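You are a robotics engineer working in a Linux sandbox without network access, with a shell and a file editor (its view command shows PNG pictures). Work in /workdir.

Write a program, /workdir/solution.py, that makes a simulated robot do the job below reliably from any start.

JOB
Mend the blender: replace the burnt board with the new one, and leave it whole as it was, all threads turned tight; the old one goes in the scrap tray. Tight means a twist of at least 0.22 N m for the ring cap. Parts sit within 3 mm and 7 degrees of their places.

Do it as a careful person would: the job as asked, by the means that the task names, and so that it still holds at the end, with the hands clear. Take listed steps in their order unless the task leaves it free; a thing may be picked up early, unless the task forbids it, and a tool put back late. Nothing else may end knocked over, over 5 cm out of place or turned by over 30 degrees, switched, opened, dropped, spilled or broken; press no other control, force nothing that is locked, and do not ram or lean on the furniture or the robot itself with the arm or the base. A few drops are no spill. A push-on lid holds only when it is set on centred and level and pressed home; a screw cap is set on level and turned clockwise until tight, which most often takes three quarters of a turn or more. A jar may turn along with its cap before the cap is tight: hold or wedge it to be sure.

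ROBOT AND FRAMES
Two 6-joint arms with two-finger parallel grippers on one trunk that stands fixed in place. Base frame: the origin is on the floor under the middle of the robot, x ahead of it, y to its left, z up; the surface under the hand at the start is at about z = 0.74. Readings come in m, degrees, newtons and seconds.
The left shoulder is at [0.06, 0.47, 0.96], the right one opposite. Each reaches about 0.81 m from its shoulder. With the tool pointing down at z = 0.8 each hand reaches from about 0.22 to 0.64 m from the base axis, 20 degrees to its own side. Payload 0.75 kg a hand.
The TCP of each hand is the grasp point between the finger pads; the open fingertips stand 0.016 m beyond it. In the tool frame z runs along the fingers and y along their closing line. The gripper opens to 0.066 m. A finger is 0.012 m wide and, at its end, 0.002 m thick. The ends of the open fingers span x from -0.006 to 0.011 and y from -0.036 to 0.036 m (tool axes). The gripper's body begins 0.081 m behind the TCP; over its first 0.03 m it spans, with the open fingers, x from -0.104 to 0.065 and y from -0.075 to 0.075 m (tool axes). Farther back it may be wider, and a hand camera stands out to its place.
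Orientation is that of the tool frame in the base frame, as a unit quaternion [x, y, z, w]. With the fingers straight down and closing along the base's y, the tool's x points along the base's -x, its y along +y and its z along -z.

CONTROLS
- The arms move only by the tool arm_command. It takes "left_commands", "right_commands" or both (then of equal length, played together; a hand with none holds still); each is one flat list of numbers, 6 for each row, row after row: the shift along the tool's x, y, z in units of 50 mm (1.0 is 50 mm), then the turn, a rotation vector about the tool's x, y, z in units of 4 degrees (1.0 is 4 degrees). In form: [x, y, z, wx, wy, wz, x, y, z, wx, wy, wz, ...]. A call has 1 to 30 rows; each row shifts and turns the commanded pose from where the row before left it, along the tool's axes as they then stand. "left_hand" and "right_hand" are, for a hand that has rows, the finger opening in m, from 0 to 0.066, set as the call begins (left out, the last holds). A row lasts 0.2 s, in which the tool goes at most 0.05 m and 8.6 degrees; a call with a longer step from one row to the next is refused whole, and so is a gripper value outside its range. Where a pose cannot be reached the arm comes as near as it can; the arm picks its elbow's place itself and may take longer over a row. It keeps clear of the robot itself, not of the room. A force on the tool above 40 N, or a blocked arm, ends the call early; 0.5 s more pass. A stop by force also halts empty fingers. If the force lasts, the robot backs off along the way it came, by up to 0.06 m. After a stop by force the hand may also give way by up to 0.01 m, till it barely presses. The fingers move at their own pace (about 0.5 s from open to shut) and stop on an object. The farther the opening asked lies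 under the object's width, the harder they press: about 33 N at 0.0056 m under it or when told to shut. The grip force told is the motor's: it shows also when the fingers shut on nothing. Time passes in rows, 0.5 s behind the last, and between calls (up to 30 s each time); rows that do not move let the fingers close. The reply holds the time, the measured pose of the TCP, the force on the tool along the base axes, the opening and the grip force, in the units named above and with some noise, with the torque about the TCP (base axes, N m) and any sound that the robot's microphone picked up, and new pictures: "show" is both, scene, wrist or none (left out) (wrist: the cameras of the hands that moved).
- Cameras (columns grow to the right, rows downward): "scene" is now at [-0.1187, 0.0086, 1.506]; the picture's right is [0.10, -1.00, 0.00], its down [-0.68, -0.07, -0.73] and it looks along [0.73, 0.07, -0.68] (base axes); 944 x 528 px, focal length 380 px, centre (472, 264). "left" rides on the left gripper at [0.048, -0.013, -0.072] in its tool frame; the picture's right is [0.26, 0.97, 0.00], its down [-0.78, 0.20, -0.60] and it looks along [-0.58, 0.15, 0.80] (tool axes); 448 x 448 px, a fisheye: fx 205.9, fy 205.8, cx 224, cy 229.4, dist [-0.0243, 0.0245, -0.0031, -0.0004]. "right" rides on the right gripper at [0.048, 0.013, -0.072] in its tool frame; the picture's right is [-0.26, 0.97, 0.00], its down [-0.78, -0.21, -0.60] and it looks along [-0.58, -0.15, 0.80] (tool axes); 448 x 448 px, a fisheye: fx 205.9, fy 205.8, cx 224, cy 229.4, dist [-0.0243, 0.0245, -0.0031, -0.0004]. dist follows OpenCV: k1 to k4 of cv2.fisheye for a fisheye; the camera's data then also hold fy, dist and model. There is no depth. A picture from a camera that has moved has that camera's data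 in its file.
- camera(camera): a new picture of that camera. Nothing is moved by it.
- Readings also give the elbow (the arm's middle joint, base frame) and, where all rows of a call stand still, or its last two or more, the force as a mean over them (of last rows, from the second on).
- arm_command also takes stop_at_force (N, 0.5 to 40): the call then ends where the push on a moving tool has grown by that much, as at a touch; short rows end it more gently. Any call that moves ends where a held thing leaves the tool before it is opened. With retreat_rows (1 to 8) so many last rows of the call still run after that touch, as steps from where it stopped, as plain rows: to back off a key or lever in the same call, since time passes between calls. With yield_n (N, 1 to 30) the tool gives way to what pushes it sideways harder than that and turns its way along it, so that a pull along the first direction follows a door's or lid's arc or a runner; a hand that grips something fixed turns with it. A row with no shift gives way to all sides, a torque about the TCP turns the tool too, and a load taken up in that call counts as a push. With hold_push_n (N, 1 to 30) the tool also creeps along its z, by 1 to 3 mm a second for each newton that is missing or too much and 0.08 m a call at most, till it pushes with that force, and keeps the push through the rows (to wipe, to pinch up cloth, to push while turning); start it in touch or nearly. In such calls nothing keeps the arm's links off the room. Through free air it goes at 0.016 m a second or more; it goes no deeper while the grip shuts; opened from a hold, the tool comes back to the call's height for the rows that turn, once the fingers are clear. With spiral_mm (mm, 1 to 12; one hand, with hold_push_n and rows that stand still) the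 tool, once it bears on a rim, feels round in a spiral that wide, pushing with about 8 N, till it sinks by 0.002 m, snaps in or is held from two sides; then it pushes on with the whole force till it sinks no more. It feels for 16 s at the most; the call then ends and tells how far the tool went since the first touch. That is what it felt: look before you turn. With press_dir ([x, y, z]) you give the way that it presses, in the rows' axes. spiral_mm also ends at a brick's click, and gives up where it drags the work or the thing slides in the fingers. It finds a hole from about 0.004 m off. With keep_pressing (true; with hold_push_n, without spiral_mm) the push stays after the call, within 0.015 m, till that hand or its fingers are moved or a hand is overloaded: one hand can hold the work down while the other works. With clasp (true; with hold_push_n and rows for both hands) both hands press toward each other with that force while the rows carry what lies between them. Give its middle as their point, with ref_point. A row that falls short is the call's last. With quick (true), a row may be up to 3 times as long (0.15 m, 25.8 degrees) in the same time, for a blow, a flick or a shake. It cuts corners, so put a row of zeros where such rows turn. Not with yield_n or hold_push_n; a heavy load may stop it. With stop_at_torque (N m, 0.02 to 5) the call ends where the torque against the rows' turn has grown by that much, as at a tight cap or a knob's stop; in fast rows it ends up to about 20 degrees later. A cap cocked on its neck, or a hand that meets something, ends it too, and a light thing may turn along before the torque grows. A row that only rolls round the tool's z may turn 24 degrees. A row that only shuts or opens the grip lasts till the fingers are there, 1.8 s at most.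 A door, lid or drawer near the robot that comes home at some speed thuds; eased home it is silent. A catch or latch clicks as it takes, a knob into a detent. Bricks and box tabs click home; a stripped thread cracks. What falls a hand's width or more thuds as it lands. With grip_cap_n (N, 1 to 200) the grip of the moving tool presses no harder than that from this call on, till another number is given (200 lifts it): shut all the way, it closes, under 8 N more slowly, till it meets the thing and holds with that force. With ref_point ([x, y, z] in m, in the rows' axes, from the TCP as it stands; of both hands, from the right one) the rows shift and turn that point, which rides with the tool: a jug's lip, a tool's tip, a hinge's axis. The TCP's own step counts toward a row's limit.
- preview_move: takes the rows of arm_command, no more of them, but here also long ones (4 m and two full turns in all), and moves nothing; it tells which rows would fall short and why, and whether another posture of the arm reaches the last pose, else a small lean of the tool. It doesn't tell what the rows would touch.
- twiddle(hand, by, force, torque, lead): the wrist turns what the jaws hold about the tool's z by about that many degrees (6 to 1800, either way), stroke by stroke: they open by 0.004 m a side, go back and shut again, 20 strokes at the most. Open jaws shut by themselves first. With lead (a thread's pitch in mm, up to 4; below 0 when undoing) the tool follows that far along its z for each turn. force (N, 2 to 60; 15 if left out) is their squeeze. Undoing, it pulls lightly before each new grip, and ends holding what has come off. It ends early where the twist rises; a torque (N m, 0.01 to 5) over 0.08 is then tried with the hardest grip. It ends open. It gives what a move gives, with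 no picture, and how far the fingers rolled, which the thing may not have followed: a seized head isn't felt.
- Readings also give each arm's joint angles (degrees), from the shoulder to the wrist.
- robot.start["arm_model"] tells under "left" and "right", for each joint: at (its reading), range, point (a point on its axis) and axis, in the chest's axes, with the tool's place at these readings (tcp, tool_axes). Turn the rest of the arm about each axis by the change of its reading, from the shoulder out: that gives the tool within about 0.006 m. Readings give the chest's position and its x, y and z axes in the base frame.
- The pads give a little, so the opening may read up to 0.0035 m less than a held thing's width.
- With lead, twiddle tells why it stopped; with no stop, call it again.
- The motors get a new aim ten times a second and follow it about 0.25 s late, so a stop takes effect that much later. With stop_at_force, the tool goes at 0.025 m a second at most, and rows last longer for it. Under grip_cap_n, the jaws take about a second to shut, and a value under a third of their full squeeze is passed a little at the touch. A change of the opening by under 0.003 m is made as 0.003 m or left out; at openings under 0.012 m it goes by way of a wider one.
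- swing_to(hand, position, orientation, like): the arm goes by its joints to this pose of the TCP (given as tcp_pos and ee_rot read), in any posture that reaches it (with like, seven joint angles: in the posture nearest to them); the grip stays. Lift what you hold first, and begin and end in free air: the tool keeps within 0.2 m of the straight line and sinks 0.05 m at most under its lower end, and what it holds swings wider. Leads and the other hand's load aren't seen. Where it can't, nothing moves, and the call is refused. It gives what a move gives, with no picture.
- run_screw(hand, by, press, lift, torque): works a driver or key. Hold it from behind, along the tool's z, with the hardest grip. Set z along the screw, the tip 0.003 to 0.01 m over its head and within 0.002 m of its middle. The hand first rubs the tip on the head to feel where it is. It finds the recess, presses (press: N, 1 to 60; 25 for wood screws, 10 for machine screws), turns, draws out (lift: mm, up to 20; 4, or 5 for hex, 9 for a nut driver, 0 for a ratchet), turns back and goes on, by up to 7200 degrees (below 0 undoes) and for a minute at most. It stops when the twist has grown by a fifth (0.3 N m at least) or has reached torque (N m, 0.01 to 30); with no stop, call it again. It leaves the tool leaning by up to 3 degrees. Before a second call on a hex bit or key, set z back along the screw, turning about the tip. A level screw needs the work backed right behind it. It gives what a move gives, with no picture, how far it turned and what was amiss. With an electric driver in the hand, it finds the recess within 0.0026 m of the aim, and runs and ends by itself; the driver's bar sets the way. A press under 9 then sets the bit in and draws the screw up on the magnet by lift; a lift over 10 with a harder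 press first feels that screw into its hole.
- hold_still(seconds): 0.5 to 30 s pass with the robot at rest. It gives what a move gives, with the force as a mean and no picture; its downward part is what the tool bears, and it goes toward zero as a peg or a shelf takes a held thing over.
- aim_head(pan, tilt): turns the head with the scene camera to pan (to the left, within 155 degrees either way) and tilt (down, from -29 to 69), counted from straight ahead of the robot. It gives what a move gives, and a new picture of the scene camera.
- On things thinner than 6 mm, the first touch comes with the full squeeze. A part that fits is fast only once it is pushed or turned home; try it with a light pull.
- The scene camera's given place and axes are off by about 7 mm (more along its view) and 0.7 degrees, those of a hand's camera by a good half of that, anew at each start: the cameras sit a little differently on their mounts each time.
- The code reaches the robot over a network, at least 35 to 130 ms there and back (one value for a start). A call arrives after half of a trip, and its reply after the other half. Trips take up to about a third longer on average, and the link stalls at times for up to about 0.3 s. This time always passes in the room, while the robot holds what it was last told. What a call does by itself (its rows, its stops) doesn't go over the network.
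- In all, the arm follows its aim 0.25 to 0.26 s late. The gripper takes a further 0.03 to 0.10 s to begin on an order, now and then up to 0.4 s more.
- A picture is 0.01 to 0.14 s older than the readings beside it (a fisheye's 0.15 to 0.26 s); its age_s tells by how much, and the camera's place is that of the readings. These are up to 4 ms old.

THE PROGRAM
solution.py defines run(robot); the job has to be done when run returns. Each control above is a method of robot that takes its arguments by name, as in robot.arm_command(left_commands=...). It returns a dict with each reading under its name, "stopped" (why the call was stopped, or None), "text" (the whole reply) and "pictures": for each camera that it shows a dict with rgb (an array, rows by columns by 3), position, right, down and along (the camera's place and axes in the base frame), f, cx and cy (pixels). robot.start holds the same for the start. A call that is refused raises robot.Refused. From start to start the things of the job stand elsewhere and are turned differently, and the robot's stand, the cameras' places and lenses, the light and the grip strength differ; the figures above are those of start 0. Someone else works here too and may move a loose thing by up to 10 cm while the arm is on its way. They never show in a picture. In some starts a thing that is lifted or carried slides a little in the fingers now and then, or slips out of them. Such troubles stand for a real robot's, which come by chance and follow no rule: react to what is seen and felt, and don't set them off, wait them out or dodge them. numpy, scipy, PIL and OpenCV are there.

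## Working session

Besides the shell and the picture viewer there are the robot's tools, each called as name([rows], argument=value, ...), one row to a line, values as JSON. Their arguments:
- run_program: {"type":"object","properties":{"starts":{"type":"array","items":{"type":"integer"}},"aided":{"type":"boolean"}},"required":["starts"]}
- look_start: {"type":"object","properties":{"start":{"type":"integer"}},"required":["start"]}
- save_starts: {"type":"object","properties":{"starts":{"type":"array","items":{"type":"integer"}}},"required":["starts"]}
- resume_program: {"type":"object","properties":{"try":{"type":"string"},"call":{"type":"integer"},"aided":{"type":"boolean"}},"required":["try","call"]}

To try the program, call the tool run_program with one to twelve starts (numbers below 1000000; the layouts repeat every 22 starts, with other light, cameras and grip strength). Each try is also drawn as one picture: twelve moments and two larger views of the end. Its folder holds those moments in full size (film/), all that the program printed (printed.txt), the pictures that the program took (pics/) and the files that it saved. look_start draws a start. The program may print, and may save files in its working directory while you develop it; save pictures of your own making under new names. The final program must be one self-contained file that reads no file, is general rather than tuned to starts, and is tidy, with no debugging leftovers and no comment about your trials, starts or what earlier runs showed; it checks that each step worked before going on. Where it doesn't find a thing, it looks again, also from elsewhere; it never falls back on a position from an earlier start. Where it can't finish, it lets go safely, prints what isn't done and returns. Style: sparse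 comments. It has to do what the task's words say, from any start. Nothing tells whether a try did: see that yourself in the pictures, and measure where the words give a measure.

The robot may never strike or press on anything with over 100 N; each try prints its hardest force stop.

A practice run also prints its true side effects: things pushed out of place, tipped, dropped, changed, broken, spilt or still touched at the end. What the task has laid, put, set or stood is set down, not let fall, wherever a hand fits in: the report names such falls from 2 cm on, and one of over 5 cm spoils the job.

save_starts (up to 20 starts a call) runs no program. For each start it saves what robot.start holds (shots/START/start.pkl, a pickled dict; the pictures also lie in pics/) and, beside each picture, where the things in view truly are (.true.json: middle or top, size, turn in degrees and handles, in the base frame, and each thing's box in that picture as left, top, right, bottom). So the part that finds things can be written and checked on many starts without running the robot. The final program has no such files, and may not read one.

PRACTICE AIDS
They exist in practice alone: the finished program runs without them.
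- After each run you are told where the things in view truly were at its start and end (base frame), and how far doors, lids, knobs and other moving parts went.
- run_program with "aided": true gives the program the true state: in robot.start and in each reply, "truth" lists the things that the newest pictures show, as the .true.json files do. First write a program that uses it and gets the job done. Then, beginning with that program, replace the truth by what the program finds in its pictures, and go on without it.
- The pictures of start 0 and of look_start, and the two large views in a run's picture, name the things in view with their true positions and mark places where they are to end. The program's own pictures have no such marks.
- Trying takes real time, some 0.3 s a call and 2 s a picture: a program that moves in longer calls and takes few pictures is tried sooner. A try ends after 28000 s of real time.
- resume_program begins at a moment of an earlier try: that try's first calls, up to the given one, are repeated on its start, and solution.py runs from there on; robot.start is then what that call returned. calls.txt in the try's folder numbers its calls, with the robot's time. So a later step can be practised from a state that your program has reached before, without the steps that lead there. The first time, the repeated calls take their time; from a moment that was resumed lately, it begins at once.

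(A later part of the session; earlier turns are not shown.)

```bash
cd /workdir && cat src/50_bench.py src/60_job.py dev/core.py
```

```text
def tour(arm, count=14):
    """Varied poses that look down on the arm's side of the table from above all things."""
    for k in range(count):
        a, b, c, d, e = (k * np.sqrt([2, 3, 5, 7, 11]) + 0.5) % 1
        azimuth = HANDED[arm.side] * (55 * a - 5)
        sight = leaning(azimuth + 360 * c, 28 * d)[:, 2]
        R = about(sight, 240 * e - 120) @ turn(np.cross(-EZ, sight)) @ leaning(azimuth, 20 * b - 15)
        yield at_height(SHOULDER[arm.side] + heading(azimuth) * (0.3 + 0.25 * b), 1.05 + 0.04 * d), R


def raised(pose, height):
    return pose[0] + EZ * height, pose[1]


CELL = 0.01
CELLS = np.stack(np.meshgrid(np.arange(0.1, 0.8, CELL), np.arange(-0.5, 0.8, CELL), [TABLE], indexing="ij"), -1)[:, :, 0]
CEILING = lattice(np.arange(0.25, 0.9, 0.03), np.arange(-0.6, 0.7, 0.03), [0.98], [0])


def bare_table(shots, near):
    """The cells that most pictures show in the colour that the table has around the given place."""
    uv = [shot.project(CELLS) for shot in shots]
    shown = np.array([shot.shows(u) for shot, u in zip(shots, uv)])
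    hue = np.diff(np.log([shot.sample(u, cv2.blur(shot.image, (3, 3))) + 5 for shot, u in zip(shots, uv)]), axis=-1)
    usual = np.median(hue[shown & (norm((CELLS - near)[..., :2]) < 0.25)], axis=0)
    return (shown & (norm(hue - usual) < 0.22)).sum(0) >= np.maximum(3, 0.4 * shown.sum(0))


class Bench:
    """The two arms and what is known of the things; looking, picking up and putting down."""

    def __init__(self, robot):
        readings = dict(robot.start)
        self.left, self.right = self.arms = [Arm(robot, readings, side) for side in ("left", "right")]
        board = box(0.052, 0.03, (-0.01, 0))
        self.nest = Thing("blender", WHOLE, WHOLE, np.vstack([box(0.067, 0.075, (-0.008, 0)), box(0.067, 0.107, (-0.02, -0.019))]), NEST_TOP, 180)
        self.body = Thing("body", SPIGOT, SPIGOT, np.vstack([drum(0.028, (-0.1, 0)), box(0.006, 0.036, (0, 0.012)) - EX * 0.007,
                                                             box(0.005, 0.005, (0, 0.091))]), SPIGOT_TOP, 360)
        self.knob = Thing("knob", KNOB, KNOB, drum(0.019, (-0.013, 0)), TABLE + 0.013)
        self.ring = Thing("ring cap", RING, RING, drum(0.0255, (-0.012, 0)), TABLE + 0.012)
        self.shell = Thing("shell", SHELL, SHELL, drum(0.027, (-0.075, 0)), TABLE + 0.075)
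        self.board = Thing("new board", BOARD, BOARD_FAR, board, TABLE + 0.008, 360)
        self.burnt = Thing("burnt board", BURNT, BURNT, board, TABLE, 180)
        self.block = Thing("board block", BLOCK, BLOCK_FAR, box(0.044, 0.07, (-0.008, 0)), BLOCK_TOP, 180)
        self.tray = Thing("scrap tray", TRAY, TRAY, TRAY[:, :3] * 0.97, TRAY_TOP, 180)
        self.things = [self.nest, self.body, self.knob, self.ring, self.shell, self.board, self.burnt, self.block, self.tray]
        self.cloud, self.room, self.overview = CEILING, np.zeros(CELLS.shape[:2]), {}

    def home(self, arm):
        azimuth = -HANDED[arm.side] * 15
        return at_height(SHOULDER[arm.side] + heading(azimuth) * 0.28, 1.08), leaning(azimuth, 0)

    def obstacles(self, ignored=None):
        return np.vstack([self.cloud] + [t.points() for t in self.things if t.p is not None and not t.arm and t is not ignored])

    def surroundings(self, arm):
        return np.vstack([self.obstacles()] + [other.bulk() for other in self.arms if other is not arm])

    def travel(self, arm, pose):
        load = next((t.load() for t in self.things if t.arm is arm), None)
        arm.travel(*pose, self.surroundings(arm), load)

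    def retire(self, arm):
        self.travel(arm, self.home(arm))

    def fits(self, arm, poses, width, obstacles, margin=0.0):
        return all(arm.reaches(*pose) for pose in poses) and all(
            arm.clearance(arm.solve(*pose), obstacles, width) > margin for pose in poses)

    def look_around(self, arm):
        shots, obstacles = [], np.vstack([self.surroundings(arm), CEILING])
        for k, pose in enumerate(tour(arm)):
            if self.fits(arm, [pose], OPEN, obstacles, 0.025):
                self.travel(arm, pose)
                arm.grip((OPEN, 0.03)[k % 2])
                shots.append(arm.look())
        self.retire(arm)
        self.overview[arm.side] = shots
        return shots

    def candidates(self, thing, arms, count=3):
        """The likeliest places of a thing on the table, each with the arm that saw it there."""
        found = [(*place, arm) for arm in arms for place in search(
            thing.rough, self.overview[arm.side], np.array([0.47, 0.12, thing.rest]), (0.3, 0.56), thing.yaws[::2], count=count)]
        return sorted(found, key=lambda place: -place[0])

    def survey(self):
        """Calibrates both arms, puts them in one frame, and finds the things and the free table."""
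        clouds, bare = [], False
        for arm in self.arms:
            arm.swing(arm.solve(*self.home(arm)))
        for arm in self.arms:
            cloud = calibrate(arm, self.look_around(arm))
            _, p, R, _ = self.candidates(self.nest, [arm], 1)[0]
            support, p, R = refine(WHOLE, self.overview[arm.side], p, R, [0.005, 0.005, 0.005, 0.3, 0.3, 8])
            if support < 0.3:
                raise Trouble("the blender is not to be seen")
            if arm is self.left:
                self.nest.p, self.nest.R = at_height(p, NEST_TOP), about(EZ, bearing(R[:, 0]))
            arm.shift += self.nest.p - p
            clouds.append(cloud + self.nest.p - p)
            bare = bare | bare_table(self.overview[arm.side], self.nest.p)
        self.room = cv2.distanceTransform(np.pad(np.uint8(bare), 1), cv2.DIST_L2, 5)[1:-1, 1:-1] * CELL
        for part, top in ((self.body, SPIGOT_TOP), (self.shell, SHELL_TOP), (self.ring, RING_TOP), (self.knob, KNOB_TOP)):
            part.p, part.R, part.seated = at_height(self.nest.p, top), self.nest.R, True
        for thing, arm in ((self.block, self.left), (self.tray, self.right)):
            _, thing.p, thing.R, _ = self.candidates(thing, [arm], 1)[0]
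        cloud = np.vstack(clouds)
        cloud = cloud[(cloud[:, 2] > TABLE + 0.025) & (cloud[:, 0] > 0.25)]
        known = np.vstack([thing.points()[:, :3] for thing in self.things if thing.p is not None])
        cloud = cloud[(KDTree(known).query(cloud)[0] > 0.03) & (KDTree(cloud).query(cloud, 5)[0][:, -1] < 0.025)]
        self.cloud = np.c_[cloud, np.full(len(cloud), 0.015)]

    def vantages(self, arm, thing):
        """Two poses from which the hand camera looks steeply down on a thing from near, and from different sides."""
        obstacles, azimuth, options = self.surroundings(arm), arm.outward(thing.p), []
        screens = obstacles[norm(obstacles[:, :3] - thing.p) > 0.04]
        for back, lean, swing, roll in product((0.07, 0.11, 0.16, 0.24), (0, 15, 30, 45), (0, 45, -45), (0, 60, -60, 130, -130)):
            R = leaning(azimuth + swing, lean, roll)
            p = thing.p - R @ [0.005, 0, back]
            sight = p + R @ arm.eye[0] - thing.p
            cost = np.degrees(np.arccos(unit(sight)[2])) + 200 * back + 0.03 * abs(roll - swing) + 0.1 * lean
            options.append((cost, (p, R), sight))
        chosen = []
        for _, pose, sight in sorted(options, key=lambda option: option[0]):
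            if all(unit(sight) @ unit(other) < 0.92 for _, other in chosen) and self.fits(arm, [pose], OPEN, obstacles, 0.015):
                seen = screens[:, :3] - thing.p
                if norm(seen - np.clip(seen @ sight / (sight @ sight), 0, 1)[:, None] * sight).min() > 0.015:
                    chosen.append((pose, sight))
                    if len(chosen) == 2:
                        return [pose for pose, _ in chosen]
        return []

    def inspect(self, arm, thing, span=0.02):
        """Measures a thing's pose from near; tells whether it is there."""
        shots = []
        for pose in self.vantages(arm, thing):
            self.travel(arm, pose)
            if not shots:
                arm.grip(OPEN)
            shots.append(arm.look())
        if not shots:
            return False
        _, p, R = search(thing.rough, shots, thing.p, span, thing.yaws, 0.001)[0]
        tilt = 6 if thing is self.board else 0.5
        R = R if len(thing.yaws) > 1 else thing.R
        support, p, R = refine(thing.outline, shots, p, R, [0.003, 0.003, 0.004, tilt, tilt, 5 * (len(thing.yaws) > 1)], (8, 5, 3, 2, 2))
        if support > 0.5:
            thing.p, thing.R = p, R
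        return support > 0.5

    def nearer(self, thing):
        return sorted(self.arms, key=lambda arm: norm(thing.p - SHOULDER[arm.side]) - 0.05 * (arm is self.left))

    def find(self, thing, arm=None):
        """Finds a thing that lies on the table: where it was, else by looking around anew."""
        def there():
            viewer = arm or self.nearer(thing)[0]
            for other in self.arms:
                if other is not viewer:
                    self.retire(other)
            return self.inspect(viewer, thing)

        if thing.p is not None and there():
            return
        for attempt in range(thing.p is not None, 3):
            for viewer in self.arms * (attempt > 0):
                self.retire(viewer)
            for viewer in self.arms * (attempt > 0):
                self.look_around(viewer)
            for _, thing.p, thing.R, _ in self.candidates(thing, self.arms)[:4]:
                if there():
                    return
        thing.p = None
        raise Trouble(f"the {thing.name} is not to be found")

    def glance(self, shot, thing, spread):
        """Corrects a thing's pose by one picture."""
        support, p, R = refine(thing.outline, [shot], thing.p, thing.R, spread, (8, 5, 3, 2, 2))
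        if support < 0.45:
            raise Trouble(f"the {thing.name} is not where it was")
        thing.p, thing.R = p, R

    def check_hold(self, thing, shot=None):
        """Makes sure that a thing is still in the fingers, and measures how it sits there."""
        arm = thing.arm
        shot = shot or arm.look()
        if arm.read("grip_width") < thing.width - 0.004:
            thing.follow()
            thing.arm = None
            raise Trouble(f"the {thing.name} has left the fingers")
        (point, axes), (p, R) = thing.grasp, arm.pose()
        outline, fits = placed(thing.outline, -point @ axes, axes.T), []
        for x, z, pitch in product((0, 0.004, -0.004), (0, 0.005), (0, 12, -12)):
            fits.append(refine(outline, [shot], p + R @ (PAD + [x, 0, z]), R @ about(EY, pitch), [0.002, 0.001, 0.001, 0.5, 3, 0.5]))
            if fits[0][0] > 0.7:
                break
        support, p, R = max(fits, key=lambda fit: fit[0])
        if support > 0.4:
            thing.R = R @ axes.T
            thing.p = p - thing.R @ point
            thing.attach(arm)

    def take(self, arm, thing, grasp, width, rise=0.035):
        """Comes down on a thing from above, aiming by the hand camera, and grips it."""
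        self.travel(arm, raised(hand(thing.p, thing.R, grasp), rise))
        arm.grip(min(width + 0.018, OPEN))
        arm.settle(*raised(hand(thing.p, thing.R, grasp), rise), 0.002)
        self.glance(arm.look(), thing, [0.002, 0.002, 0.0007, 0.5, 0.5, 2 * (len(thing.yaws) > 1)])
        self.close_on(arm, thing, grasp, width, rise)

    def close_on(self, arm, thing, grasp, width, rise):
        pose = hand(thing.p, thing.R, grasp)
        arm.settle(*raised(pose, rise - 0.008), 0.0015)
        for height in (0.008, 0.003):
            if arm.line(*raised(pose, height), 0.006)[2] > 0.004:
                raise Trouble(f"the fingers do not get down beside the {thing.name}")
        arm.settle(*pose, tries=3)
        arm.relax()
        thing.width = arm.grip(0)
        if abs(thing.width - width + 0.001) > 0.004:
            raise Trouble(f"the fingers have not got the {thing.name}")
        arm.relax()
        thing.attach(arm)

    def lift(self, thing, height, step=0.008):
        return thing.arm.line(*raised(thing.arm.pose(), height), step)[2]

    def let_go(self, thing, rise=0.035):
        arm = thing.arm
        arm.relax()
        thing.follow()
        thing.arm = None
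        arm.grip(min(thing.width + 0.016, OPEN))
        arm.line(*raised(arm.pose(), rise), 0.008)

    def resting(self, p, R, grasp, floor=TABLE):
        """The tool pose that sets a thing down, as low as the fingertips allow."""
        p, R = hand(p, R, grasp)
        return raised((p, R), max(0, floor + 0.001 - p[2] - (FINGER @ R[2]).min()))

    def put(self, thing, p, R, floor=TABLE):
        arm = thing.arm
        self.travel(arm, raised(self.resting(p, R, thing.grasp, floor), 0.04))
        self.check_hold(thing)
        pose = self.resting(p, R, thing.grasp, floor)
        arm.settle(*raised(pose, 0.008), 0.0015)
        arm.line(*raised(pose, -0.0015), 0.003)
        self.let_go(thing)
        thing.p, thing.R = at_height(thing.p, p[2]), R

    def spots(self, near, room, ignored=None):
        """Free places on the table, the nearest first."""
        cells = CELLS[::3, ::3][self.room[::3, ::3] > 0.055]
        taken = np.vstack([t.points()[:, :2] for t in self.things if t.p is not None and not t.arm and t is not ignored])
        cells = cells[KDTree(taken).query(cells[:, :2])[0] > room]
        return cells[norm((cells - near)[:, :2]).argsort()]
OVERTURNED = np.diag([1.0, -1.0, -1.0])
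PITCH, THREAD, STROKE = 0.00125, 0.004, 120
AROUND = 0.0015 * np.array([[0, 0, 0], [1, 0, 0], [-1, 0, 0], [0, 1, 0], [0, -1, 0], [2, 0, 0], [-2, 0, 0],
                            [1.2, 1.4, 0], [-1.2, -1.4, 0], [1.2, -1.4, 0], [-1.2, 1.4, 0]])


def lying(spot, yaw, back_up):
    """The pose of a board on the table; on its parts it lies a little aslant."""
    if back_up:
        return at_height(spot, TABLE + 0.008), about(EZ, yaw) @ about(EY, 4)
    return at_height(spot, TABLE), about(EZ, yaw) @ OVERTURNED


def flat_grasp(back_up, yaw, lean, roll):
    """A grasp on a lying board, by its edges or its ends, with the fingertips just clear of the table."""
    axes, by_ends = leaning(yaw, lean, roll), yaw % 180 != 0
    sink = -((FINGER - PAD) @ axes[2]).min()
    if back_up:
        return np.array([0 if by_ends else -0.011, 0, sink - (0.0048 if by_ends else 0.0063)]), axes
    return np.array([0 if by_ends else -0.016, 0, -sink - 0.001]), OVERTURNED @ axes


def span(grasp):
    return 0.052 if abs(grasp[1][0, 1]) > 0.7 else 0.03


class Job(Bench):
    """The steps of the repair. Each can be taken up again after a mishap."""

    def can_take(self, arm, thing, p, R, grasp):
        pose = hand(p, R, grasp)
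        return self.fits(arm, [pose, raised(pose, 0.04)], min(span(grasp) + 0.018, OPEN), self.obstacles(thing))

    def flat_grasps(self, arm, board, p, R):
        for lean, yaw, roll in product((0, 15, 25, 35, 43), (0, 180, 90, 270), (0, 180)):
            grasp = flat_grasp(R[2, 2] > 0, yaw, lean, roll)
            if self.can_take(arm, board, p, R, grasp):
                yield grasp

    def laying(self, arm, board, grasp, near, useful):
< truncated lines 298-477 >
...f.ring.p, about(EZ, azimuth + a), grasp) for a in angles]), **options)

    def regrip(self, grasp, start, end):
        left, ring = self.left, self.ring
        left.relax()
        left.grip(OPEN)
        self.wind(grasp, start, end)
        left.settle(*hand(ring.p, about(EZ, left.outward(ring.p) + end), grasp), tries=3)
        left.relax()
        if left.grip(0) < ring.width - 0.004:
            raise Trouble("the fingers have lost the ring cap")

    def remove_ring(self):
        ring, half = self.ring, STROKE / 2
        ring.R, grasp = self.radial(ring.p), self.round_grasp(ring.p, 0.006, 0.04, STROKE)
        self.take(self.left, ring, grasp, 0.052)
        top, at = ring.p[2] + THREAD, 0
        for count in range(1, 21):
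            self.wind(grasp, at, half)
            ring.p = at_height(ring.p, min(ring.p[2] + PITCH * (half - at) / 360, top))
            at = 0 if count >= 11 and count % 3 == 2 else -half
            self.regrip(grasp, half, at)
            if at == 0:
                ring.attach(self.left)
                if self.pull_off(ring, 0.035):
                    return self.park(ring)
        raise Trouble("the ring cap does not come off")

    def remove_shell(self):
        shell = self.shell
        shell.R = self.shell_turn = self.radial(shell.p)
        self.take(self.left, shell, self.round_grasp(shell.p, 0.015, 0.115), 0.053, 0.04)
        if not self.pull_off(shell, 0.112):
            raise Trouble("the shell does not come off")
        self.park(shell)

    def remove_burnt(self):
        """Draws the burnt board out of its slot and lays it down for the right hand."""
        burnt, body, left = self.burnt, self.body, self.left
        if not self.inspect(left, body):
            raise Trouble("the open body is not to be seen")
        burnt.p, burnt.R = self.in_slot()
        grasp = np.array([-0.014, 0, -0.003]), UPRIGHT.T @ leaning(0, 55)
        place = self.laying(left, burnt, grasp, self.workplace(self.right),
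                            lambda p, R: next(self.flat_grasps(self.right, burnt, p, R), None))
        if not place:
            raise Trouble("there is no room to hand the burnt board over")
        self.travel(left, raised(hand(burnt.p, burnt.R, grasp), 0.035))
        left.grip(0.048)
        left.look()
        self.close_on(left, burnt, grasp, 0.03, 0.035)
        self.lift(burnt, 0.02, 0.003)
        left.line(left.pose()[0] - body.R[:, 0] * 0.04 + EZ * 0.01, left.pose()[1], 0.008)
        self.put(burnt, *place)

    def scrap_burnt(self):
        burnt, tray, right = self.burnt, self.tray, self.right
        self.find(tray, right)
        self.find(burnt, right)
        floor = tray.p[2] - 0.031
        for grasp in self.flat_grasps(right, burnt, burnt.p, burnt.R):
            for yaw in np.arange(0, 360, 15):
                p, R = lying(tray.p, right.outward(tray.p) + yaw, False)
                p = p + EZ * (floor - TABLE)
                if self.can_take(right, burnt, p, R, grasp):
                    self.take(right, burnt, grasp, span(grasp))
                    self.lift(burnt, 0.03)
                    self.put(burnt, p, R, floor)
                    return self.retire(right)
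        raise Trouble("the right hand cannot bring the burnt board to the tray")

    def fit_board(self):
        board, body, left = self.board, self.body, self.left
        if not self.inspect(left, body):
            raise Trouble("the open body is not to be seen")
        self.find(self.block, left)
        self.facing += 180 * (self.in_block(self.facing)[1][:, 2] @ board.R[:, 2] < 0)
        board.p, board.R = self.in_block(self.facing)
        grasp = self.top_grasp(board.p, board.R)
        self.travel(left, raised(hand(board.p, board.R, grasp), 0.035))
        left.grip(0.048)
        left.look()
        self.close_on(left, board, grasp, 0.03, 0.035)
        self.lift(board, 0.035, 0.004)
        board.seated = False
        self.check_hold(board)
        p, R = raised(hand(*self.in_slot(), board.grasp), 0.02)
        self.travel(left, (p - body.R[:, 0] * 0.045, R))
        left.settle(p - body.R[:, 0] * 0.006, R, step=0.008)
        shot = left.look()
        self.check_hold(board, shot)
        self.glance(shot, body, [0.002, 0.002, 0.0007, 0.3, 0.3, 1])
        self.seat(board, *self.in_slot(), 0.011, 0.002)
        self.let_go(board, 0.03)
        left.look()
        board.seated = True

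    def fetch(self, part, grasp, width):
        self.find(part, self.left)
        if part is not self.shell:
            part.R = self.radial(part.p)
        self.take(self.left, part, grasp, width, 0.04)
        self.lift(part, 0.04)

    def bring(self, part, p, R, height):
        self.travel(self.left, raised(hand(p, R, part.grasp), height))
        self.left.settle(*raised(hand(p, R, part.grasp), height - 0.008))
        self.check_hold(part)

    def fit_shell(self):
        shell, left = self.shell, self.left
        p, R = self.body.p + EZ * (SHELL_TOP - SPIGOT_TOP), self.shell_turn
        self.fetch(shell, self.round_grasp(p, 0.015, 0.115), 0.053)
        self.bring(shell, p, R, 0.113)
        left.settle(*raised(hand(p, R, shell.grasp), 0.068), step=0.008)
        left.line(*raised(hand(p, R, shell.grasp), 0.025), 0.005)
        self.check_hold(shell)
        self.seat(shell, p, R, 0.006, 0.0013, (0, 8, -8, 16, -16))
        self.let_go(shell, 0.04)
        shell.seated = True
        self.glance(left.look(), shell, [0.002, 0.002, 0.001, 0.5, 0.5, 0])

    def fit_ring(self):
        ring, left, half = self.ring, self.left, STROKE / 2
        p = self.shell.p + EZ * (RING_TOP + THREAD - SHELL_TOP)
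        grasp = self.round_grasp(p, 0.006, 0.04, STROKE)
        self.fetch(ring, grasp, 0.052)
        self.bring(ring, p, self.radial(p), 0.038)
        self.seat(ring, p, self.radial(p), 0.018, 0.002)
        ring.p, ring.seated, at = p, True, 0
        for _ in range(16):
            for start in np.arange(at, -half, -30):
                self.wind(grasp, start, start - 30)
                if abs(left.read("wrist_torque")[2]) > 0.33:
                    ring.attach(left)
                    self.let_go(ring)
                    return self.glance(left.look(), ring, [0.002, 0.002, 0.001, 0.5, 0.5, 0])
            ring.p = at_height(p, max(ring.p[2] - PITCH * (at + half) / 360, p[2] - THREAD))
            self.regrip(grasp, -half, half)
            at = half
        raise Trouble("the ring cap does not get tight")

    def fit_knob(self):
        knob, left = self.knob, self.left
        p = self.ring.p + EZ * (KNOB_TOP - RING_TOP)
        self.fetch(knob, self.round_grasp(p, 0.0065, 0.04), 0.038)
        self.bring(knob, p, self.radial(p), 0.033)
        left.heard = ""
        self.seat(knob, p, self.radial(p), 0.009, 0.004)
        pose = hand(p, self.radial(p), knob.grasp)
        for depth in np.arange(0.004, 0.0125, 0.002):
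            if "snap" not in left.heard:
                left.line(*raised(pose, -depth), 0.002)
        self.let_go(knob)
        self.glance(left.look(), knob, [0.002, 0.002, 0.001, 0.5, 0.5, 0])

    def rest(self):
        for arm in self.arms:
            self.retire(arm)

    def steps(self):
        return [self.survey, self.stand_board, self.hold_body, self.remove_knob, self.remove_ring, self.remove_shell,
                self.release_body, self.remove_burnt, self.scrap_burnt, self.fit_board, self.fit_shell, self.fit_ring,
                self.fit_knob, self.rest]
import os,glob,pickle,sys,time,traceback,functools
for f in sorted(glob.glob('/workdir/src/*.py')): exec(compile(open(f).read(),f,'exec'))
np.set_printoptions(precision=4, suppress=True, linewidth=200)
COUNT=[0];TAG=[''];LOG=[None];DEPTH=[0];JOB=[None]
def log(*a):
    if LOG[0]: print('  '*DEPTH[0]+' '.join(str(x) for x in a),file=LOG[0],flush=True)
def mm(v): return '('+' '.join('%.1f'%(x*1e3) for x in np.ravel(v))+')'
def ang(R): return '[yaw %.1f z %s]'%(bearing(R[:,0]) if abs(R[2,0])<.7 else bearing(R[:,2]),np.degrees(np.arcsin(R[2].clip(-1,1))).round(1))
TRUE={'knob':'top knob','shell':'handle shell','body':'blender body','blender':'blender body'}
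def truth(r,name):
    for t in r.get('truth') or []:
        if t['name']==TRUE.get(name,name) and 'centre' in t: return t
def tr(thing):
    t=truth(JOB[0].left.readings,thing.name)
    return '' if not t else 'TRUE %s yaw %s tilt %s z %s'%(t['centre'],t['yaw'],t['tilt'],t['foot_top_z'])
def say(thing): return thing.name+(' ?' if thing.p is None else ' '+mm(thing.p)+ang(thing.R))+' '+tr(thing)
def dump(shot,readings,tag):
    a=shot.arm;j=JOB[0]
    d=dict(pic=shot.lens,cam=a.side if a else 'scene',tag=tag,truth=readings.get('truth'),read={k:v for k,v in readings.items() if k not in('pictures','text','truth')},cal=a and (a.offset.copy(),a.shift.copy(),a.eye),
           things=j and {t.name:(t.p,t.R,t.grasp if t.arm else None) for t in j.things})
    pickle.dump(d,open(f'p{COUNT[0]:03d}_{d["cam"]}_{tag}.pkl','wb'));shot.name=COUNT[0];COUNT[0]+=1
_look=Arm.look
def look(self):
    s=_look(self);f=sys._getframe(1)
    while f.f_code.co_name in('wrapper','look'): f=f.f_back
    t=f.f_locals.get('thing') or f.f_locals.get('part');dump(s,self.readings,f.f_code.co_name.strip('<>').replace('_','')+('-'+t.name.split()[0] if t else ''));log('pic',s.name);return s
Arm.look=look
def traced(cls,name,before=None,after=None):
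    g=getattr(cls,name)
    def wrapper(self,*a,**k):
        if before: log(name,before(self,*a,**k))
        DEPTH[0]+=bool(before)
        try: r=g(self,*a,**k)
        finally: DEPTH[0]-=bool(before)
        if after: log(name,'->',after(self,r,*a,**k))
        return r
    wrapper.__name__=name;setattr(cls,name,wrapper)
def instrument():
    F=lambda s:'F %s Tz %.2f'%(s.read('wrist_force'),s.read('wrist_torque')[2])
    traced(Arm,'line',after=lambda s,r,p,*a,**k:s.side[0]+' '+mm(p)+' err '+mm(r)+' '+F(s))
    traced(Arm,'grip',after=lambda s,r,*a,**k:'%s %s %.4f %sN'%(s.side[0],a,r,s.read('grip_force')))
    traced(Arm,'travel',after=lambda s,r,p,*a,**k:s.side[0]+' '+mm(p)+' err '+mm(s.pose()[0]-p)+' q '+str(np.degrees(s.joints()).round()))
    traced(Arm,'swing',after=lambda s,r,*a:s.side)
    traced(Job,'wind',after=lambda s,r,g,a,b,**k:'%d %d off %s '%(a,b,mm(s.left.pose()[0]+s.left.pose()[1]@PAD-s.ring.p-g[0]))+F(s.left)+' lag6 %.1f w %.4f'%(np.degrees(s.left.joints()-s.left.command)[5],s.left.read('grip_width')))
    for n in 'inspect glance take close_on'.split():
        if hasattr(Job,n): traced(Job,n,lambda s,a,t,*x,**k:say(t),lambda s,r,a,t,*x,**k:'%s %s'%(r,say(t)))
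    for n in 'find check_hold put seat pull_off let_go'.split():
        if hasattr(Job,n): traced(Job,n,lambda s,t,*x,**k:t.name+(' grasp '+mm(t.grasp[0]) if t.arm else ''),lambda s,r,t,*x,**k:'%s %s'%(r,say(t))+(' grasp '+mm(t.grasp[0]) if t.arm else ''))
    for n in('refine','search','calibrate'):
        def w(*a,_g=globals()[n],_n=n,**k):
            r=_g(*a,**k)
            if _n=='refine': log('refine %.2f'%r[0],'moved',mm(r[1]-a[2]),np.degrees(rotvec(a[3].T@r[2])).round(1))
            elif _n=='search': log('search',[('%.2f'%x[0],mm(x[1]),round(bearing(x[2][:,0]))) for x in r])
            else: log('calibrate',np.degrees(a[0].offset).round(1),mm(a[0].shift),mm(a[0].eye[0]),len(r))
            return r
        globals()[n]=w
class Proxy:
    def __init__(s,robot,n=0): s.robot,s.n,s.start,s.Refused=robot,n,robot.start,robot.Refused
    def __getattr__(s,k):
        def f(**kw):
            r=getattr(s.robot,k)(**kw);s.n+=1
            for l in r['text'].splitlines():
                if l.startswith('heard'): log('!!',l)
            if r.get('stopped'): log('!! stopped',r['stopped'])
            return r
        return f
def checkpoint(job,robot,name):
    keep=job.overview;job.overview={}
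    for a in job.arms: a.robot=None
    r=job.left.readings;pics=r.pop('pictures',None)
    pickle.dump((robot.n,job),open(f'ck_{name}.pkl','wb'));log('== CHECKPOINT',name,'call',robot.n,'t',r['t'],'real %.0f'%(time.time()-T0),'cpu %.0f'%time.process_time())
    job.overview=keep;r['pictures']=pics
    for a in job.arms: a.robot=robot
T0=time.time()
def develop(robot,resume=None,until=None,extra=None):
    LOG[0]=open('log.txt','w');instrument();robot=Proxy(robot);first=None
    if resume:
        robot.n,job=pickle.load(open('/workdir/runs/%s/ck_%s.pkl'%resume,'rb'));first=resume[1];job.left.readings.update(robot.start)
        for a in job.arms: a.robot=robot
        fresh=Job.__new__(Job);fresh.__dict__.update(job.__dict__);job.shapes() if hasattr(job,'shapes') else 0
    else: job=Job(robot)
    JOB[0]=job;steps=job.steps();names=[s.__name__ for s in steps]
    try:
        for step in steps[names.index(first) if first else 0:]:
            checkpoint(job,robot,step.__name__)
            if step.__name__==until: break
            job.persist(step) if hasattr(job,'persist') else step()
        if extra: extra(job,robot)
        print('DONE',job.left.readings['t'],robot.n,COUNT[0])
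    except Exception as e:
        log(traceback.format_exc());print('FAILED in',step.__name__,repr(e)[:200]);job.left.look()
def loadshots(pats,arms=None,cal=False):
    """shots from saved pictures; arms are shared per side"""
    arms={} if arms is None else arms;out=[]
    for pat in [pats] if isinstance(pats,str) else pats:
        for f in sorted(glob.glob(pat)):
            d=pickle.load(open(f,'rb'));h=d['cam'];a=None
            if h!='scene':
                r=dict(d['read'],pictures={h:d['pic']})
                if h not in arms: arms[h]=Arm(None,r,h)
                a=arms[h];a.readings=r
                if cal: a.offset,a.shift,a.eye=d['cal']
            s=Shot(d['pic'],a);s.truth=d['truth'];s.name=f;s.things=d.get('things');out.append(s)
    return out
def rect(shot,p,R,w,h,step=.0001):
    G=np.stack(np.meshgrid(np.arange(-w/2,w/2,step),np.arange(h/2,-h/2,-step),[0]),-1)[:,:,0]
    im=cv2.remap(shot.lens['rgb'][...,::-1].copy(),np.float32(shot.project(G@R.T+p)),None,cv2.INTER_CUBIC)
    for k in np.arange(-int(w/.01),int(w/.01)+1)*.005:
        X=int((k+w/2)/step);cv2.line(im,(X,0),(X,8),(0,255,255));cv2.putText(im,'%d'%round(k*1e3),(X-8,20),0,.35,(0,255,255))
    for k in np.arange(-int(h/.01),int(h/.01)+1)*.005:
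        Y=int((h/2-k)/step);cv2.line(im,(0,Y),(8,Y),(0,255,255));cv2.putText(im,'%d'%round(k*1e3),(10,Y+4),0,.35,(0,255,255))
    return im
def over(shot,outline,p,R,size=120,px=400,text=''):
    uv=shot.project(placed(outline,p,R)[:,:3]);c=np.median(uv,0);size=max(size,int(np.ptp(uv,axis=0).max()*1.25));size=min(size,440);sc=px/size
    M=np.array([[sc,0,px/2-sc*c[0]],[0,sc,px/2-sc*c[1]]]);im=cv2.warpAffine(shot.lens['rgb'][...,::-1].copy(),M,(px,px),flags=cv2.INTER_CUBIC)
    for u,ok in zip(uv@M[:,:2].T+M[:,2],shot.shows(uv)): cv2.circle(im,tuple(np.int32(np.clip(u,-999,999)*16)),20,(255,0,255) if ok else (255,255,0),-1,cv2.LINE_AA,4)
    cv2.putText(im,text,(3,14),0,.45,(0,255,255));return im
```

```bash
cd /workdir && sed -n 36,225p src/60_job.py
```

```text
            grasp = flat_grasp(R[2, 2] > 0, yaw, lean, roll)
            if self.can_take(arm, board, p, R, grasp):
                yield grasp

    def laying(self, arm, board, grasp, near, useful):
        """A place and turn in which a hand can lay a board down so that it is of use there."""
        for spot in self.spots(near, 0.06, board)[:60]:
            yaws = np.arange(0, 360, 20)
            for yaw in yaws[abs(wrap(yaws - self.left.outward(spot) + 90)).argsort()]:
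                p, R = lying(spot, yaw, grasp[1][2, 2] < 0)
                if self.can_take(arm, board, p, R, grasp) and useful(p, R):
                    return p, R
        return None

    def in_block(self, yaw):
        """The pose of a board that stands in the block with its bare back toward the yaw, counted from the block's."""
        R = self.block.R @ about(EZ, yaw)
        return self.block.p + R @ [0.0008, 0, 0.015], R @ UPRIGHT

    def in_slot(self):
        return self.body.p + self.body.R @ [-0.006, 0, 0.027], self.body.R @ UPRIGHT

    def standing_plan(self, p, R):
        """A slanting grasp on the lying new board with which it can be stood in the block, and the way it then faces."""
        for lean, yaw in product((39, 34, 29), (180, 0)):
            grasp = flat_grasp(R[2, 2] > 0, 0, lean, 180)
            if self.can_take(self.left, self.board, p, R, grasp):
                poses = [raised(hand(*self.in_block(yaw), grasp), height) for height in (0, 0.03)]
                if self.fits(self.left, poses, 0.046, self.obstacles(self.board)) and all(
                        abs(self.left.solve(*pose)[4]) > 0.2 for pose in poses):
                    return grasp, yaw
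        return None

    def workplace(self, arm):
        """Where a hand had best lay a board down for the next grasp."""
        return self.nest.p + ([-0.1, 0.3, 0] if arm is self.left else [-0.12, -0.1, 0])

    def stage_board(self):
        """Moves the new board to where the left hand can take it aslant."""
        board = self.board
        for arm in (self.left, self.right):
            if next(self.flat_grasps(arm, board, board.p, board.R), None):
                self.find(board, arm)
                for grasp in self.flat_grasps(arm, board, board.p, board.R):
                    place = self.laying(arm, board, grasp, self.workplace(arm), self.standing_plan)
                    if place:
                        self.take(arm, board, grasp, span(grasp))
                        self.lift(board, 0.03)
                        return self.put(board, *place)
        raise Trouble("neither hand can get at the new board")

    def top_grasp(self, p, R):
        """A grasp from above on the standing board with which it goes into the blender."""
        for roll, lean in product((180, 0), (0, 6, 12, 18, 24, -8, -16)):
            grasp = np.array([-0.019, 0, -0.002]), UPRIGHT.T @ leaning(0, lean, roll)
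            poses = [raised(hand(*place, grasp), height) for place in ((p, R), self.in_slot()) for height in (0, 0.022)]
            if all(self.left.reaches(*pose) for pose in poses):
                return grasp
        return None

    def stand_board(self):
        """Stands the new board in the block, contacts down, so that it can be taken from above."""
        board, block, left = self.board, self.block, self.left
        self.find(block, left)
        self.find(board)
        if not self.standing_plan(board.p, board.R):
            self.stage_board()
            self.find(block, left)
            self.find(board, left)
        plan = self.standing_plan(board.p, board.R)
        if not plan:
            raise Trouble("the new board does not lie well")
        grasp, self.facing = plan
        self.take(left, board, grasp, 0.03)
        self.lift(board, 0.04)
        self.travel(left, raised(hand(*self.in_block(self.facing), board.grasp), 0.04))
        for height in (0.04, 0.02):
            left.settle(*raised(hand(*self.in_block(self.facing), board.grasp), height))
            shot = left.look()
            self.check_hold(board, shot)
            self.glance(shot, block, [0.0015, 0.002, 0.001, 0.3, 0.3, 1])
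        self.seat(board, *self.in_block(self.facing), 0.011, 0.004)
        p, R = self.in_block(self.facing)
        toward = unit((SHOULDER["left"] - p) * FLAT)
        drag = next((by for by in (0, 0.015, 0.03) if self.top_grasp(p + toward * (by - 0.005), R)), 0.042)
        if drag:
            left.line(left.pose()[0] + toward * drag + EZ * 0.002, left.pose()[1], 0.003)
            block.p = block.p + toward * drag
        self.let_go(board)
        board.seated = True

    def seat(self, thing, p, R, depth, within, twists=(0,)):
        """Lowers a thing into a seat that it enters by the depth; where it bears on the rim, tries beside that."""
        arm, level = thing.arm, about(EZ, bearing(np.cross(R[:, 1], EZ)))
        for offset in AROUND @ level.T:
            pose = hand(p + offset, R, thing.grasp)
            arm.settle(*raised(pose, depth + 0.004), 0.0005)
            if arm.line(*raised(pose, depth - 0.0055), 0.002)[2] < 0.003:
                for twist in twists:
                    pose = hand(p + offset, about(EZ, twist) @ R, thing.grasp)
                    if arm.line(*raised(pose, -0.002), 0.002)[2] < 0.002 + within:
                        return
            arm.line(*raised(hand(p + offset, R, thing.grasp), depth + 0.006), 0.003)
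            self.check_hold(thing)
        raise Trouble(f"the {thing.name} does not go into its place")

    def hold_body(self):
        """The right hand holds the body down in its nest."""
        right, azimuth = self.right, self.right.outward(self.nest.p)
        for short, height, lean in product(np.arange(0, 0.013, 0.002), (0.84, 0.85, 0.858), (80, 83)):
            R = leaning(azimuth, lean)
            p = at_height(self.nest.p, height) - R @ PAD - heading(azimuth) * short
            q = right.solve(p, R)
            if q is not None and q[1] < LIMITS[1, 1] - 0.005 and abs(q[4]) > 0.12:
                break
        self.travel(right, (p - heading(azimuth) * 0.06, R))
        right.grip(OPEN)
        right.settle(p - heading(azimuth) * 0.05, R)
        right.look()
        right.settle(p - heading(azimuth) * 0.025, R)
        right.line(p, R, 0.005)
        right.relax()
        if not 0.05 < right.grip(0) < 0.06:
            raise Trouble("the right hand has not got the body")
        right.relax()
        self.holding = True

    def release_body(self):
        right = self.right
        right.grip(OPEN)
        p, R = right.pose()
        right.line(p - unit(R[:, 2] * FLAT) * 0.06, R, 0.008)
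        self.holding = False
        self.retire(right)

    def round_grasp(self, p, depth, height, sweep=0):
        """The most upright grasp on a round part with which the left arm can lift it by the height and turn it."""
        azimuth = self.left.outward(p)
        for lean in range(0, 44, 4):
            grasp = -EZ * depth, leaning(0, lean)
            if all(self.left.reaches(*hand(p + EZ * h, about(EZ, azimuth + a), grasp))
                   for h, a in ((0, 0), (height, 0), (THREAD, sweep / 2), (THREAD, -sweep / 2))):
                return grasp
        raise Trouble("the blender is out of the left arm's reach")

    def radial(self, p):
        return about(EZ, self.left.outward(p))

    def pull_off(self, part, height):
        """Lifts a part off the held body; tells whether it came."""
        start, level = part.arm.pose(), self.right.pose()[0][2]
        for rise in (0.008, 0.016):
            short = -part.arm.line(*raised(start, rise), 0.002)[2]
        if short > 0.004 or self.right.pose()[0][2] > level + 0.004:
            part.arm.line(*start, 0.003)
            return False
        part.arm.line(*raised(start, height), 0.008)
        self.check_hold(part)
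        part.seated = False
        return True

    def park(self, part):
        for spot in self.spots(self.block.p + [-0.05, 0.2, 0], 0.075):
            p = at_height(spot, part.rest)
            pose = hand(p, self.radial(p), part.grasp)
            if self.fits(self.left, [pose, raised(pose, 0.06)], OPEN, self.surroundings(self.left), 0.01):
                return self.put(part, p, self.radial(p))
        raise Trouble(f"there is no room for the {part.name}")

    def remove_knob(self):
        knob = self.knob
        if not self.inspect(self.left, knob):
            raise Trouble("the knob is not to be seen on the blender")
        for part, top in ((self.body, SPIGOT_TOP), (self.shell, SHELL_TOP), (self.ring, RING_TOP)):
            part.p = knob.p + EZ * (top - KNOB_TOP)
        knob.R = self.radial(knob.p)
        self.take(self.left, knob, self.round_grasp(knob.p, 0.0065, 0.04), 0.038)
        if not self.pull_off(knob, 0.035):
            raise Trouble("the knob does not come off")
        self.park(knob)

    def wind(self, grasp, start, end, **options):
        """Turns the hand about the ring cap's axis."""
        azimuth, angles = self.left.outward(self.ring.p), np.linspace(start, end, int(abs(end - start) / 6) + 2)[1:]
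        self.left.track(self.left.plan([hand(self.ring.p, about(EZ, azimuth + a), grasp) for a in angles]), **options)

    def regrip(self, grasp, start, end):
        left, ring = self.left, self.ring
        left.relax()
        left.grip(OPEN)
```

```bash
cd /workdir && cat dev/dry.py dev/dry2.py dev/ov2.py dev/lg.sh dev/t_hold.py dev/mont.py; ls runs; cat dev/ident.py
```

```text
"""kinematic dry run of the planning with perfect vision"""
import sys; sys.path.insert(0,'/workdir/dev')
import core,json
from core import *
class Fake:
    Refused=RuntimeError
    def __init__(s,start):
        s.start=start;s.r=dict(start);s.q={h:np.radians(np.delete(start[h+'_joint angles'],2)) for h in('left','right')};s.t=0;s.n=0;s.cmd=dict(s.q)
    def out(s):
        for h,q in s.q.items(): s.r[h+'_joint angles']=np.insert(np.degrees(q),2,0);s.r[h+'_tcp_pos']=chain(h,q)[0]
        s.n+=1;s.r.update(stopped=None,text='heard: snap',t=s.t);return dict(s.r)
def send(self,commands,still=2,**o):
    stops=[self.command,*commands];rows=[r for a,b in zip(stops,stops[1:]) for r in self.rows(a,b)]
    self.command=stops[-1];f=self.robot;f.q[self.side]=stops[-1];f.t+=.2*(len(rows)+still)+.6;self.readings.update(f.out());self.heard+='snap'
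def swing(self,q): send(self,[q])
core.LAG[:]=0;Arm.send=send;Arm.swing=swing
def grip(self,w,force=200):
    if w==0:
        j=JOB[0];pad=self.pose()[0]+self.pose()[1]@PAD
        f=sys._getframe(1)
        while f.f_code.co_name=='wrapper': f=f.f_back
        w=f.f_locals.get('width',.056 if self.side=='right' else .052)-.001
    self.robot.r[self.side+'_grip_width']=self.readings[self.side+'_grip_width']=w;return w
Arm.grip=grip
def look(self): COUNT[0]+=1;return None
Arm.look=look
def survey(self):
    for arm in self.arms: arm.swing(arm.solve(*self.home(arm)))
    for arm in self.arms: self.look_around(arm)
    B,K,N,ky,ny=self.case;self.nest.p=at_height(B,NEST_TOP)
    for part, top in ((self.body, SPIGOT_TOP), (self.shell, SHELL_TOP), (self.ring, RING_TOP), (self.knob, KNOB_TOP)): part.p,part.R,part.seated=at_height(B,top),np.eye(3),True
    self.block.p,self.block.R=at_height(K,BLOCK_TOP),about(EZ,ky);self.tray.p=at_height(B+[.04,-.3,0],TRAY_TOP);self.board.p,self.board.R=lying(N,ny,True)
    if N[2]>.748: self.board.p,self.board.R=at_height(N,.754),about(EZ,ny)@about(EY,-11)
    self.cloud=np.array([[self.foot+.5*(z-.74),B[1]+y,z,.015] for y in np.arange(-.4,.03,.03) for z in np.arange(.77,1,.03)])
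    bare=(CELLS[...,0]>B[0]-.22)&(CELLS[...,1]<B[1]+.58)&~((CELLS[...,0]>self.foot)&(CELLS[...,1]<B[1]+.03))
    self.room = cv2.distanceTransform(np.pad(np.uint8(bare), 1), cv2.DIST_L2, 5)[1:-1, 1:-1] * CELL
Job.survey=survey
def inspect(self,arm,thing,*a,**k):
    v=self.vantages(arm,thing)
    for pose in v: self.travel(arm,pose);arm.grip(OPEN);arm.look()
    if not v: raise RuntimeError('no vantage '+thing.name+arm.side)
    return True
Job.inspect=inspect;Job.glance=lambda *a,**k:None
def check(self,thing,shot=None): thing.arm.look();thing.follow()
Job.check_hold=check
_wind=Job.wind
def wind(self,grasp,a,b,**k):
    _wind(self,grasp,a,b,**k);self.left.robot.turned+=(a-b)*(self.left.read('grip_width')<.06)
    self.left.robot.r['left_wrist_torque']=self.left.readings['left_wrist_torque']=[0,0,.5*(self.left.robot.turned>0)]
Job.wind=wind
def case(n):
    T={t['name']:t for t in json.load(open(f'/workdir/shots/{n}/pics/000_scene.true.json'))['things'] if 'centre' in t}
    for c in('left','right'): T.update({t['name']:t for t in json.load(open(f'/workdir/shots/{n}/pics/000_{c}.true.json'))['things'] if 'centre' in t})
    B=np.array(T['top knob']['centre']);b=T.get('new board') or dict(centre={7:[.534,.157,.744]}[n],yaw=0)
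    return B,(np.array([.681,.345,0]) if n==4 else B+[.06,.2,0]),np.array(b['centre']),-12.5*(n==4),(b['yaw']+90)
def dry(c,foot,verbose=False):
    robot=Fake(pickle.load(open('/workdir/shots/0/start.pkl','rb')));robot.turned=0;job=JOB[0]=Job(robot);job.case=c;job.foot=foot;t=time.time();msg='ok'
    for step in job.steps():
        log('==',step.__name__)
        try: step()
        except Exception as e: msg=step.__name__+' '+repr(e);log(traceback.format_exc());break
    return '%s calls %d t %.0f pics %d cpu %.0f'%(msg,robot.n,robot.t,COUNT[0],time.time()-t)
if __name__=='__main__':
    LOG[0]=open('/tmp/dry.txt','w');instrument()
    for n in map(int,sys.argv[1:]):
        c=case(n);COUNT[0]=0;log('######',n);print(n,c[0][:2],c[2][:2],c[4],dry(c,max(c[0][0]+.13,c[2][0]+.06 if c[2][1]<c[0][1]+.06 else 0)),flush=True)
import sys; sys.path.insert(0,'/workdir/dev')
from dry import *
rng=np.random.default_rng(int(sys.argv[1]));bad=0
_s=Job.steps;Job.steps=lambda s:_s(s)[:2]
Job.look_around=lambda s,a:None
for k in range(int(sys.argv[2])):
    n=rng.integers(20);B,K,N,ky,ny=case(n);N=at_height(N,.744)
    while True:
        a=rng.uniform(0,360);M=N+heading(a)*rng.uniform(.03,.1);foot=max(B[0]+.15,N[0]+.07 if N[1]<B[1]+.06 else 0)
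        if norm((M-B)[:2])>.085 and norm((M-K)[:2])>.065 and M[0]>B[0]-.18 and (M[0]<foot-.05 or M[1]>B[1]+.08) and (abs(M-B-[.04,-.3,0])[:2]>[.095,.115]).any(): break
    y=rng.uniform(0,360);r=dry((B,K,M,ky,y),foot)
    if not r.startswith('ok'): bad+=1;print(n,B[:2],'board',M[:2],'yaw %.0f'%y,'r %.3f %.3f'%(norm((M-SHOULDER['left'])[:2]),norm((M-SHOULDER['right'])[:2])),r[:80],flush=True)
print(bad)
import sys;sys.path.insert(0,'/workdir/dev')
from core import *
# ov2.py run  n:thing[+thing] ...
O={'new':('new board',BOARD),'block':('board block',BLOCK),'knob':('knob',KNOB),'ring':('ring cap',RING),'shell':('shell',SHELL),'body':('body',SPIGOT),'burnt':('burnt board',BURNT),'tray':('scrap tray',TRAY),'nest':('blender',WHOLE)}
ims=[];px=int(os.environ.get('PX',450))
for a in sys.argv[2:]:
    n,ts=a.split(':');s=loadshots('/workdir/runs/%s/p%03d_*.pkl'%(sys.argv[1],int(n)),cal=True)[0]
    if ts=='': ims.append(cv2.resize(s.lens['rgb'][...,::-1],(px,px),interpolation=cv2.INTER_CUBIC));continue
    out=[]
    for t in ts.split('+'):
        name,ol=O[t];p,R,g=s.things[name]
        if g is not None:
            tp,tR=s.arm.pose(s.q);R=tR@g[1].T;p=tp+tR@PAD-R@g[0]
        out.append(placed(ol,p,R))
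    ims.append(over(s,np.vstack(out),np.zeros(3),np.eye(3),px=px,text=a))
c=int(os.environ.get('C',4))
while len(ims)%c and len(ims)>c: ims.append(ims[0]*0)
cv2.imwrite('/tmp/a.png',np.vstack([np.hstack(ims[i:i+c]) for i in range(0,len(ims),c)]))
#!/bin/bash
# lg.sh run from [to]: log between checkpoints
awk -v a="CHECKPOINT $2" -v b="CHECKPOINT ${3:-zzz}" 'index($0,a){p=1} index($0,b){if(p){print;exit}} p' /workdir/runs/$1/log.txt | grep -v "^  File\|^    [~^ ]*[~^]$\|try: r=g" | cut -c1-${W:-190}
import sys;sys.path.insert(0,'/workdir/dev')
from core import *
np.set_printoptions(precision=1)
for f in sorted(glob.glob('runs/03[12]_*/p*checkhold-new.pkl')+glob.glob('runs/03[12]_*/p*standboard.pkl')):
    s=loadshots(f,cal=True)[0];p,R,g=s.things['new board']
    if g is None: continue
    tp,tR=s.arm.pose(s.q);R=tR@g[1].T;p=tp+tR@PAD-R@g[0];t=truth(dict(truth=s.truth),'new board');o='%s T yaw %s tilt %s'%(f[5:20],t and t['yaw'],t and t['tilt'])
    for sp in ([.004,.001,.004,3,6,1],[.012,.003,.012,15,20,4]):
        su,p1,R1=refine(BOARD,[s],p,R,sp,(5,3,2,2,1.5,1.5))
        o+=' | %.2f yaw %5.1f tilt %5.1f d %s'%(su,wrap(bearing(R1[:,1]),180)%180,np.degrees(np.arccos(-R1[2,0])),mm((p1-p)@R))
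    print(o)
import sys,glob,pickle,cv2,numpy as np
# usage: mont.py out cols scale files...
out,cols,sc=sys.argv[1],int(sys.argv[2]),float(sys.argv[3]); ims=[]
for f in sys.argv[4:]:
    im=pickle.load(open(f,'rb'))['pic']['rgb'][...,::-1].copy() if f.endswith('pkl') else cv2.imread(f)
    if im.shape[1]!=448: im=cv2.resize(im,(448,int(448*im.shape[0]/im.shape[1])),interpolation=cv2.INTER_AREA); im=np.pad(im,((0,448-im.shape[0]),(0,0),(0,0)))
    im=cv2.resize(im,None,fx=sc,fy=sc,interpolation=cv2.INTER_CUBIC)
    cv2.putText(im,f.split('/')[-1][:-4],(2,14),0,0.5,(0,255,255),1); ims.append(im)
while len(ims)%cols: ims.append(ims[0]*0)
cv2.imwrite(out,np.vstack([np.hstack(ims[i:i+cols]) for i in range(0,len(ims),cols)]))
002_start1
003_start0
004_start0
005_start17
006_start6
007_start11
007_start17
007_start6
008_start6
009_start6
010_start17
010_start6
011_start6
012_start6
013_start6
014_start6
015_start6
016_start6
017_start6
018_start6
019_start6
020_start6
021_start6
022_start6
023_start6
024_start6
025_start6
026_start6
027_start6
028_start6
029_start6
030_start0
030_start17
030_start4
030_start7
031_start0
031_start4
031_start6
032_start0
032_start4
032_start6
033_start4
033_start6
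034_start6
035_start6
036_start4
037_start6
038_start6
039_start4
040_start0
040_start4
from core import *
def ident(robot):
    np.set_printoptions(precision=2)
    rd=dict(robot.start);a=Arm(robot,rd,'left');S=SHOULDER['left'];rng=np.random.default_rng(int(rd['left_tcp_pos'][0]*1e4));f=open('log.txt','w');out=[]
    a.swing(a.solve(at_height(S+heading(15)*.28,1.08),leaning(15,0)))
    BAND=np.radians([[-.12,.25,-.05,-.1,-.12,-.1],[.12,2.3,.58,.1,.42,.1]])
    def plain(shift):
        at,axes,places,pivots=chain('left',a.command)
        drive=np.linalg.pinv(np.hstack([np.cross(pivots,at-places),pivots]))[:3]
        a.send([a.command+shift@drive],still=1)
    for name,(r,z,lean) in dict(A=(.5,.975,0),B=(.62,.80,51),C=(.45,.80,0),D=(.55,.975,14),E=(.46,.80,51),F=(.54,.92,0)).items():
        for k in range(8):
            v=k%4;p=at_height(S+heading(8)*r,z)+rng.normal(0,.005,3)*FLAT;R=leaning(8,lean)
            a.travel(p+EZ*.04+rng.normal(0,.02,3)*FLAT-heading(8)*.04,R,np.array([[2.,2,2,0]]))
            t=p+EZ*.021;a.line(t,R);e=a.error(t,R,PAD);E=[e];bias=0
            for j in range(7):
                t=t-EZ*.003
                if v==0: plain(-EZ*.003-.5*e)
                elif v==1: plain(-EZ*.003-e*[.9,.9,0])
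                elif v==2: a.band=BAND.copy();a.nudge(t+.3*e,R)
                else: bias=bias-.5*e;a.line(t+bias,R)
                e=a.error(t,R,PAD);E.append(e)
            out.append((name,v,np.array(E)))
    pickle.dump(out,open('ident.pkl','wb'))
```

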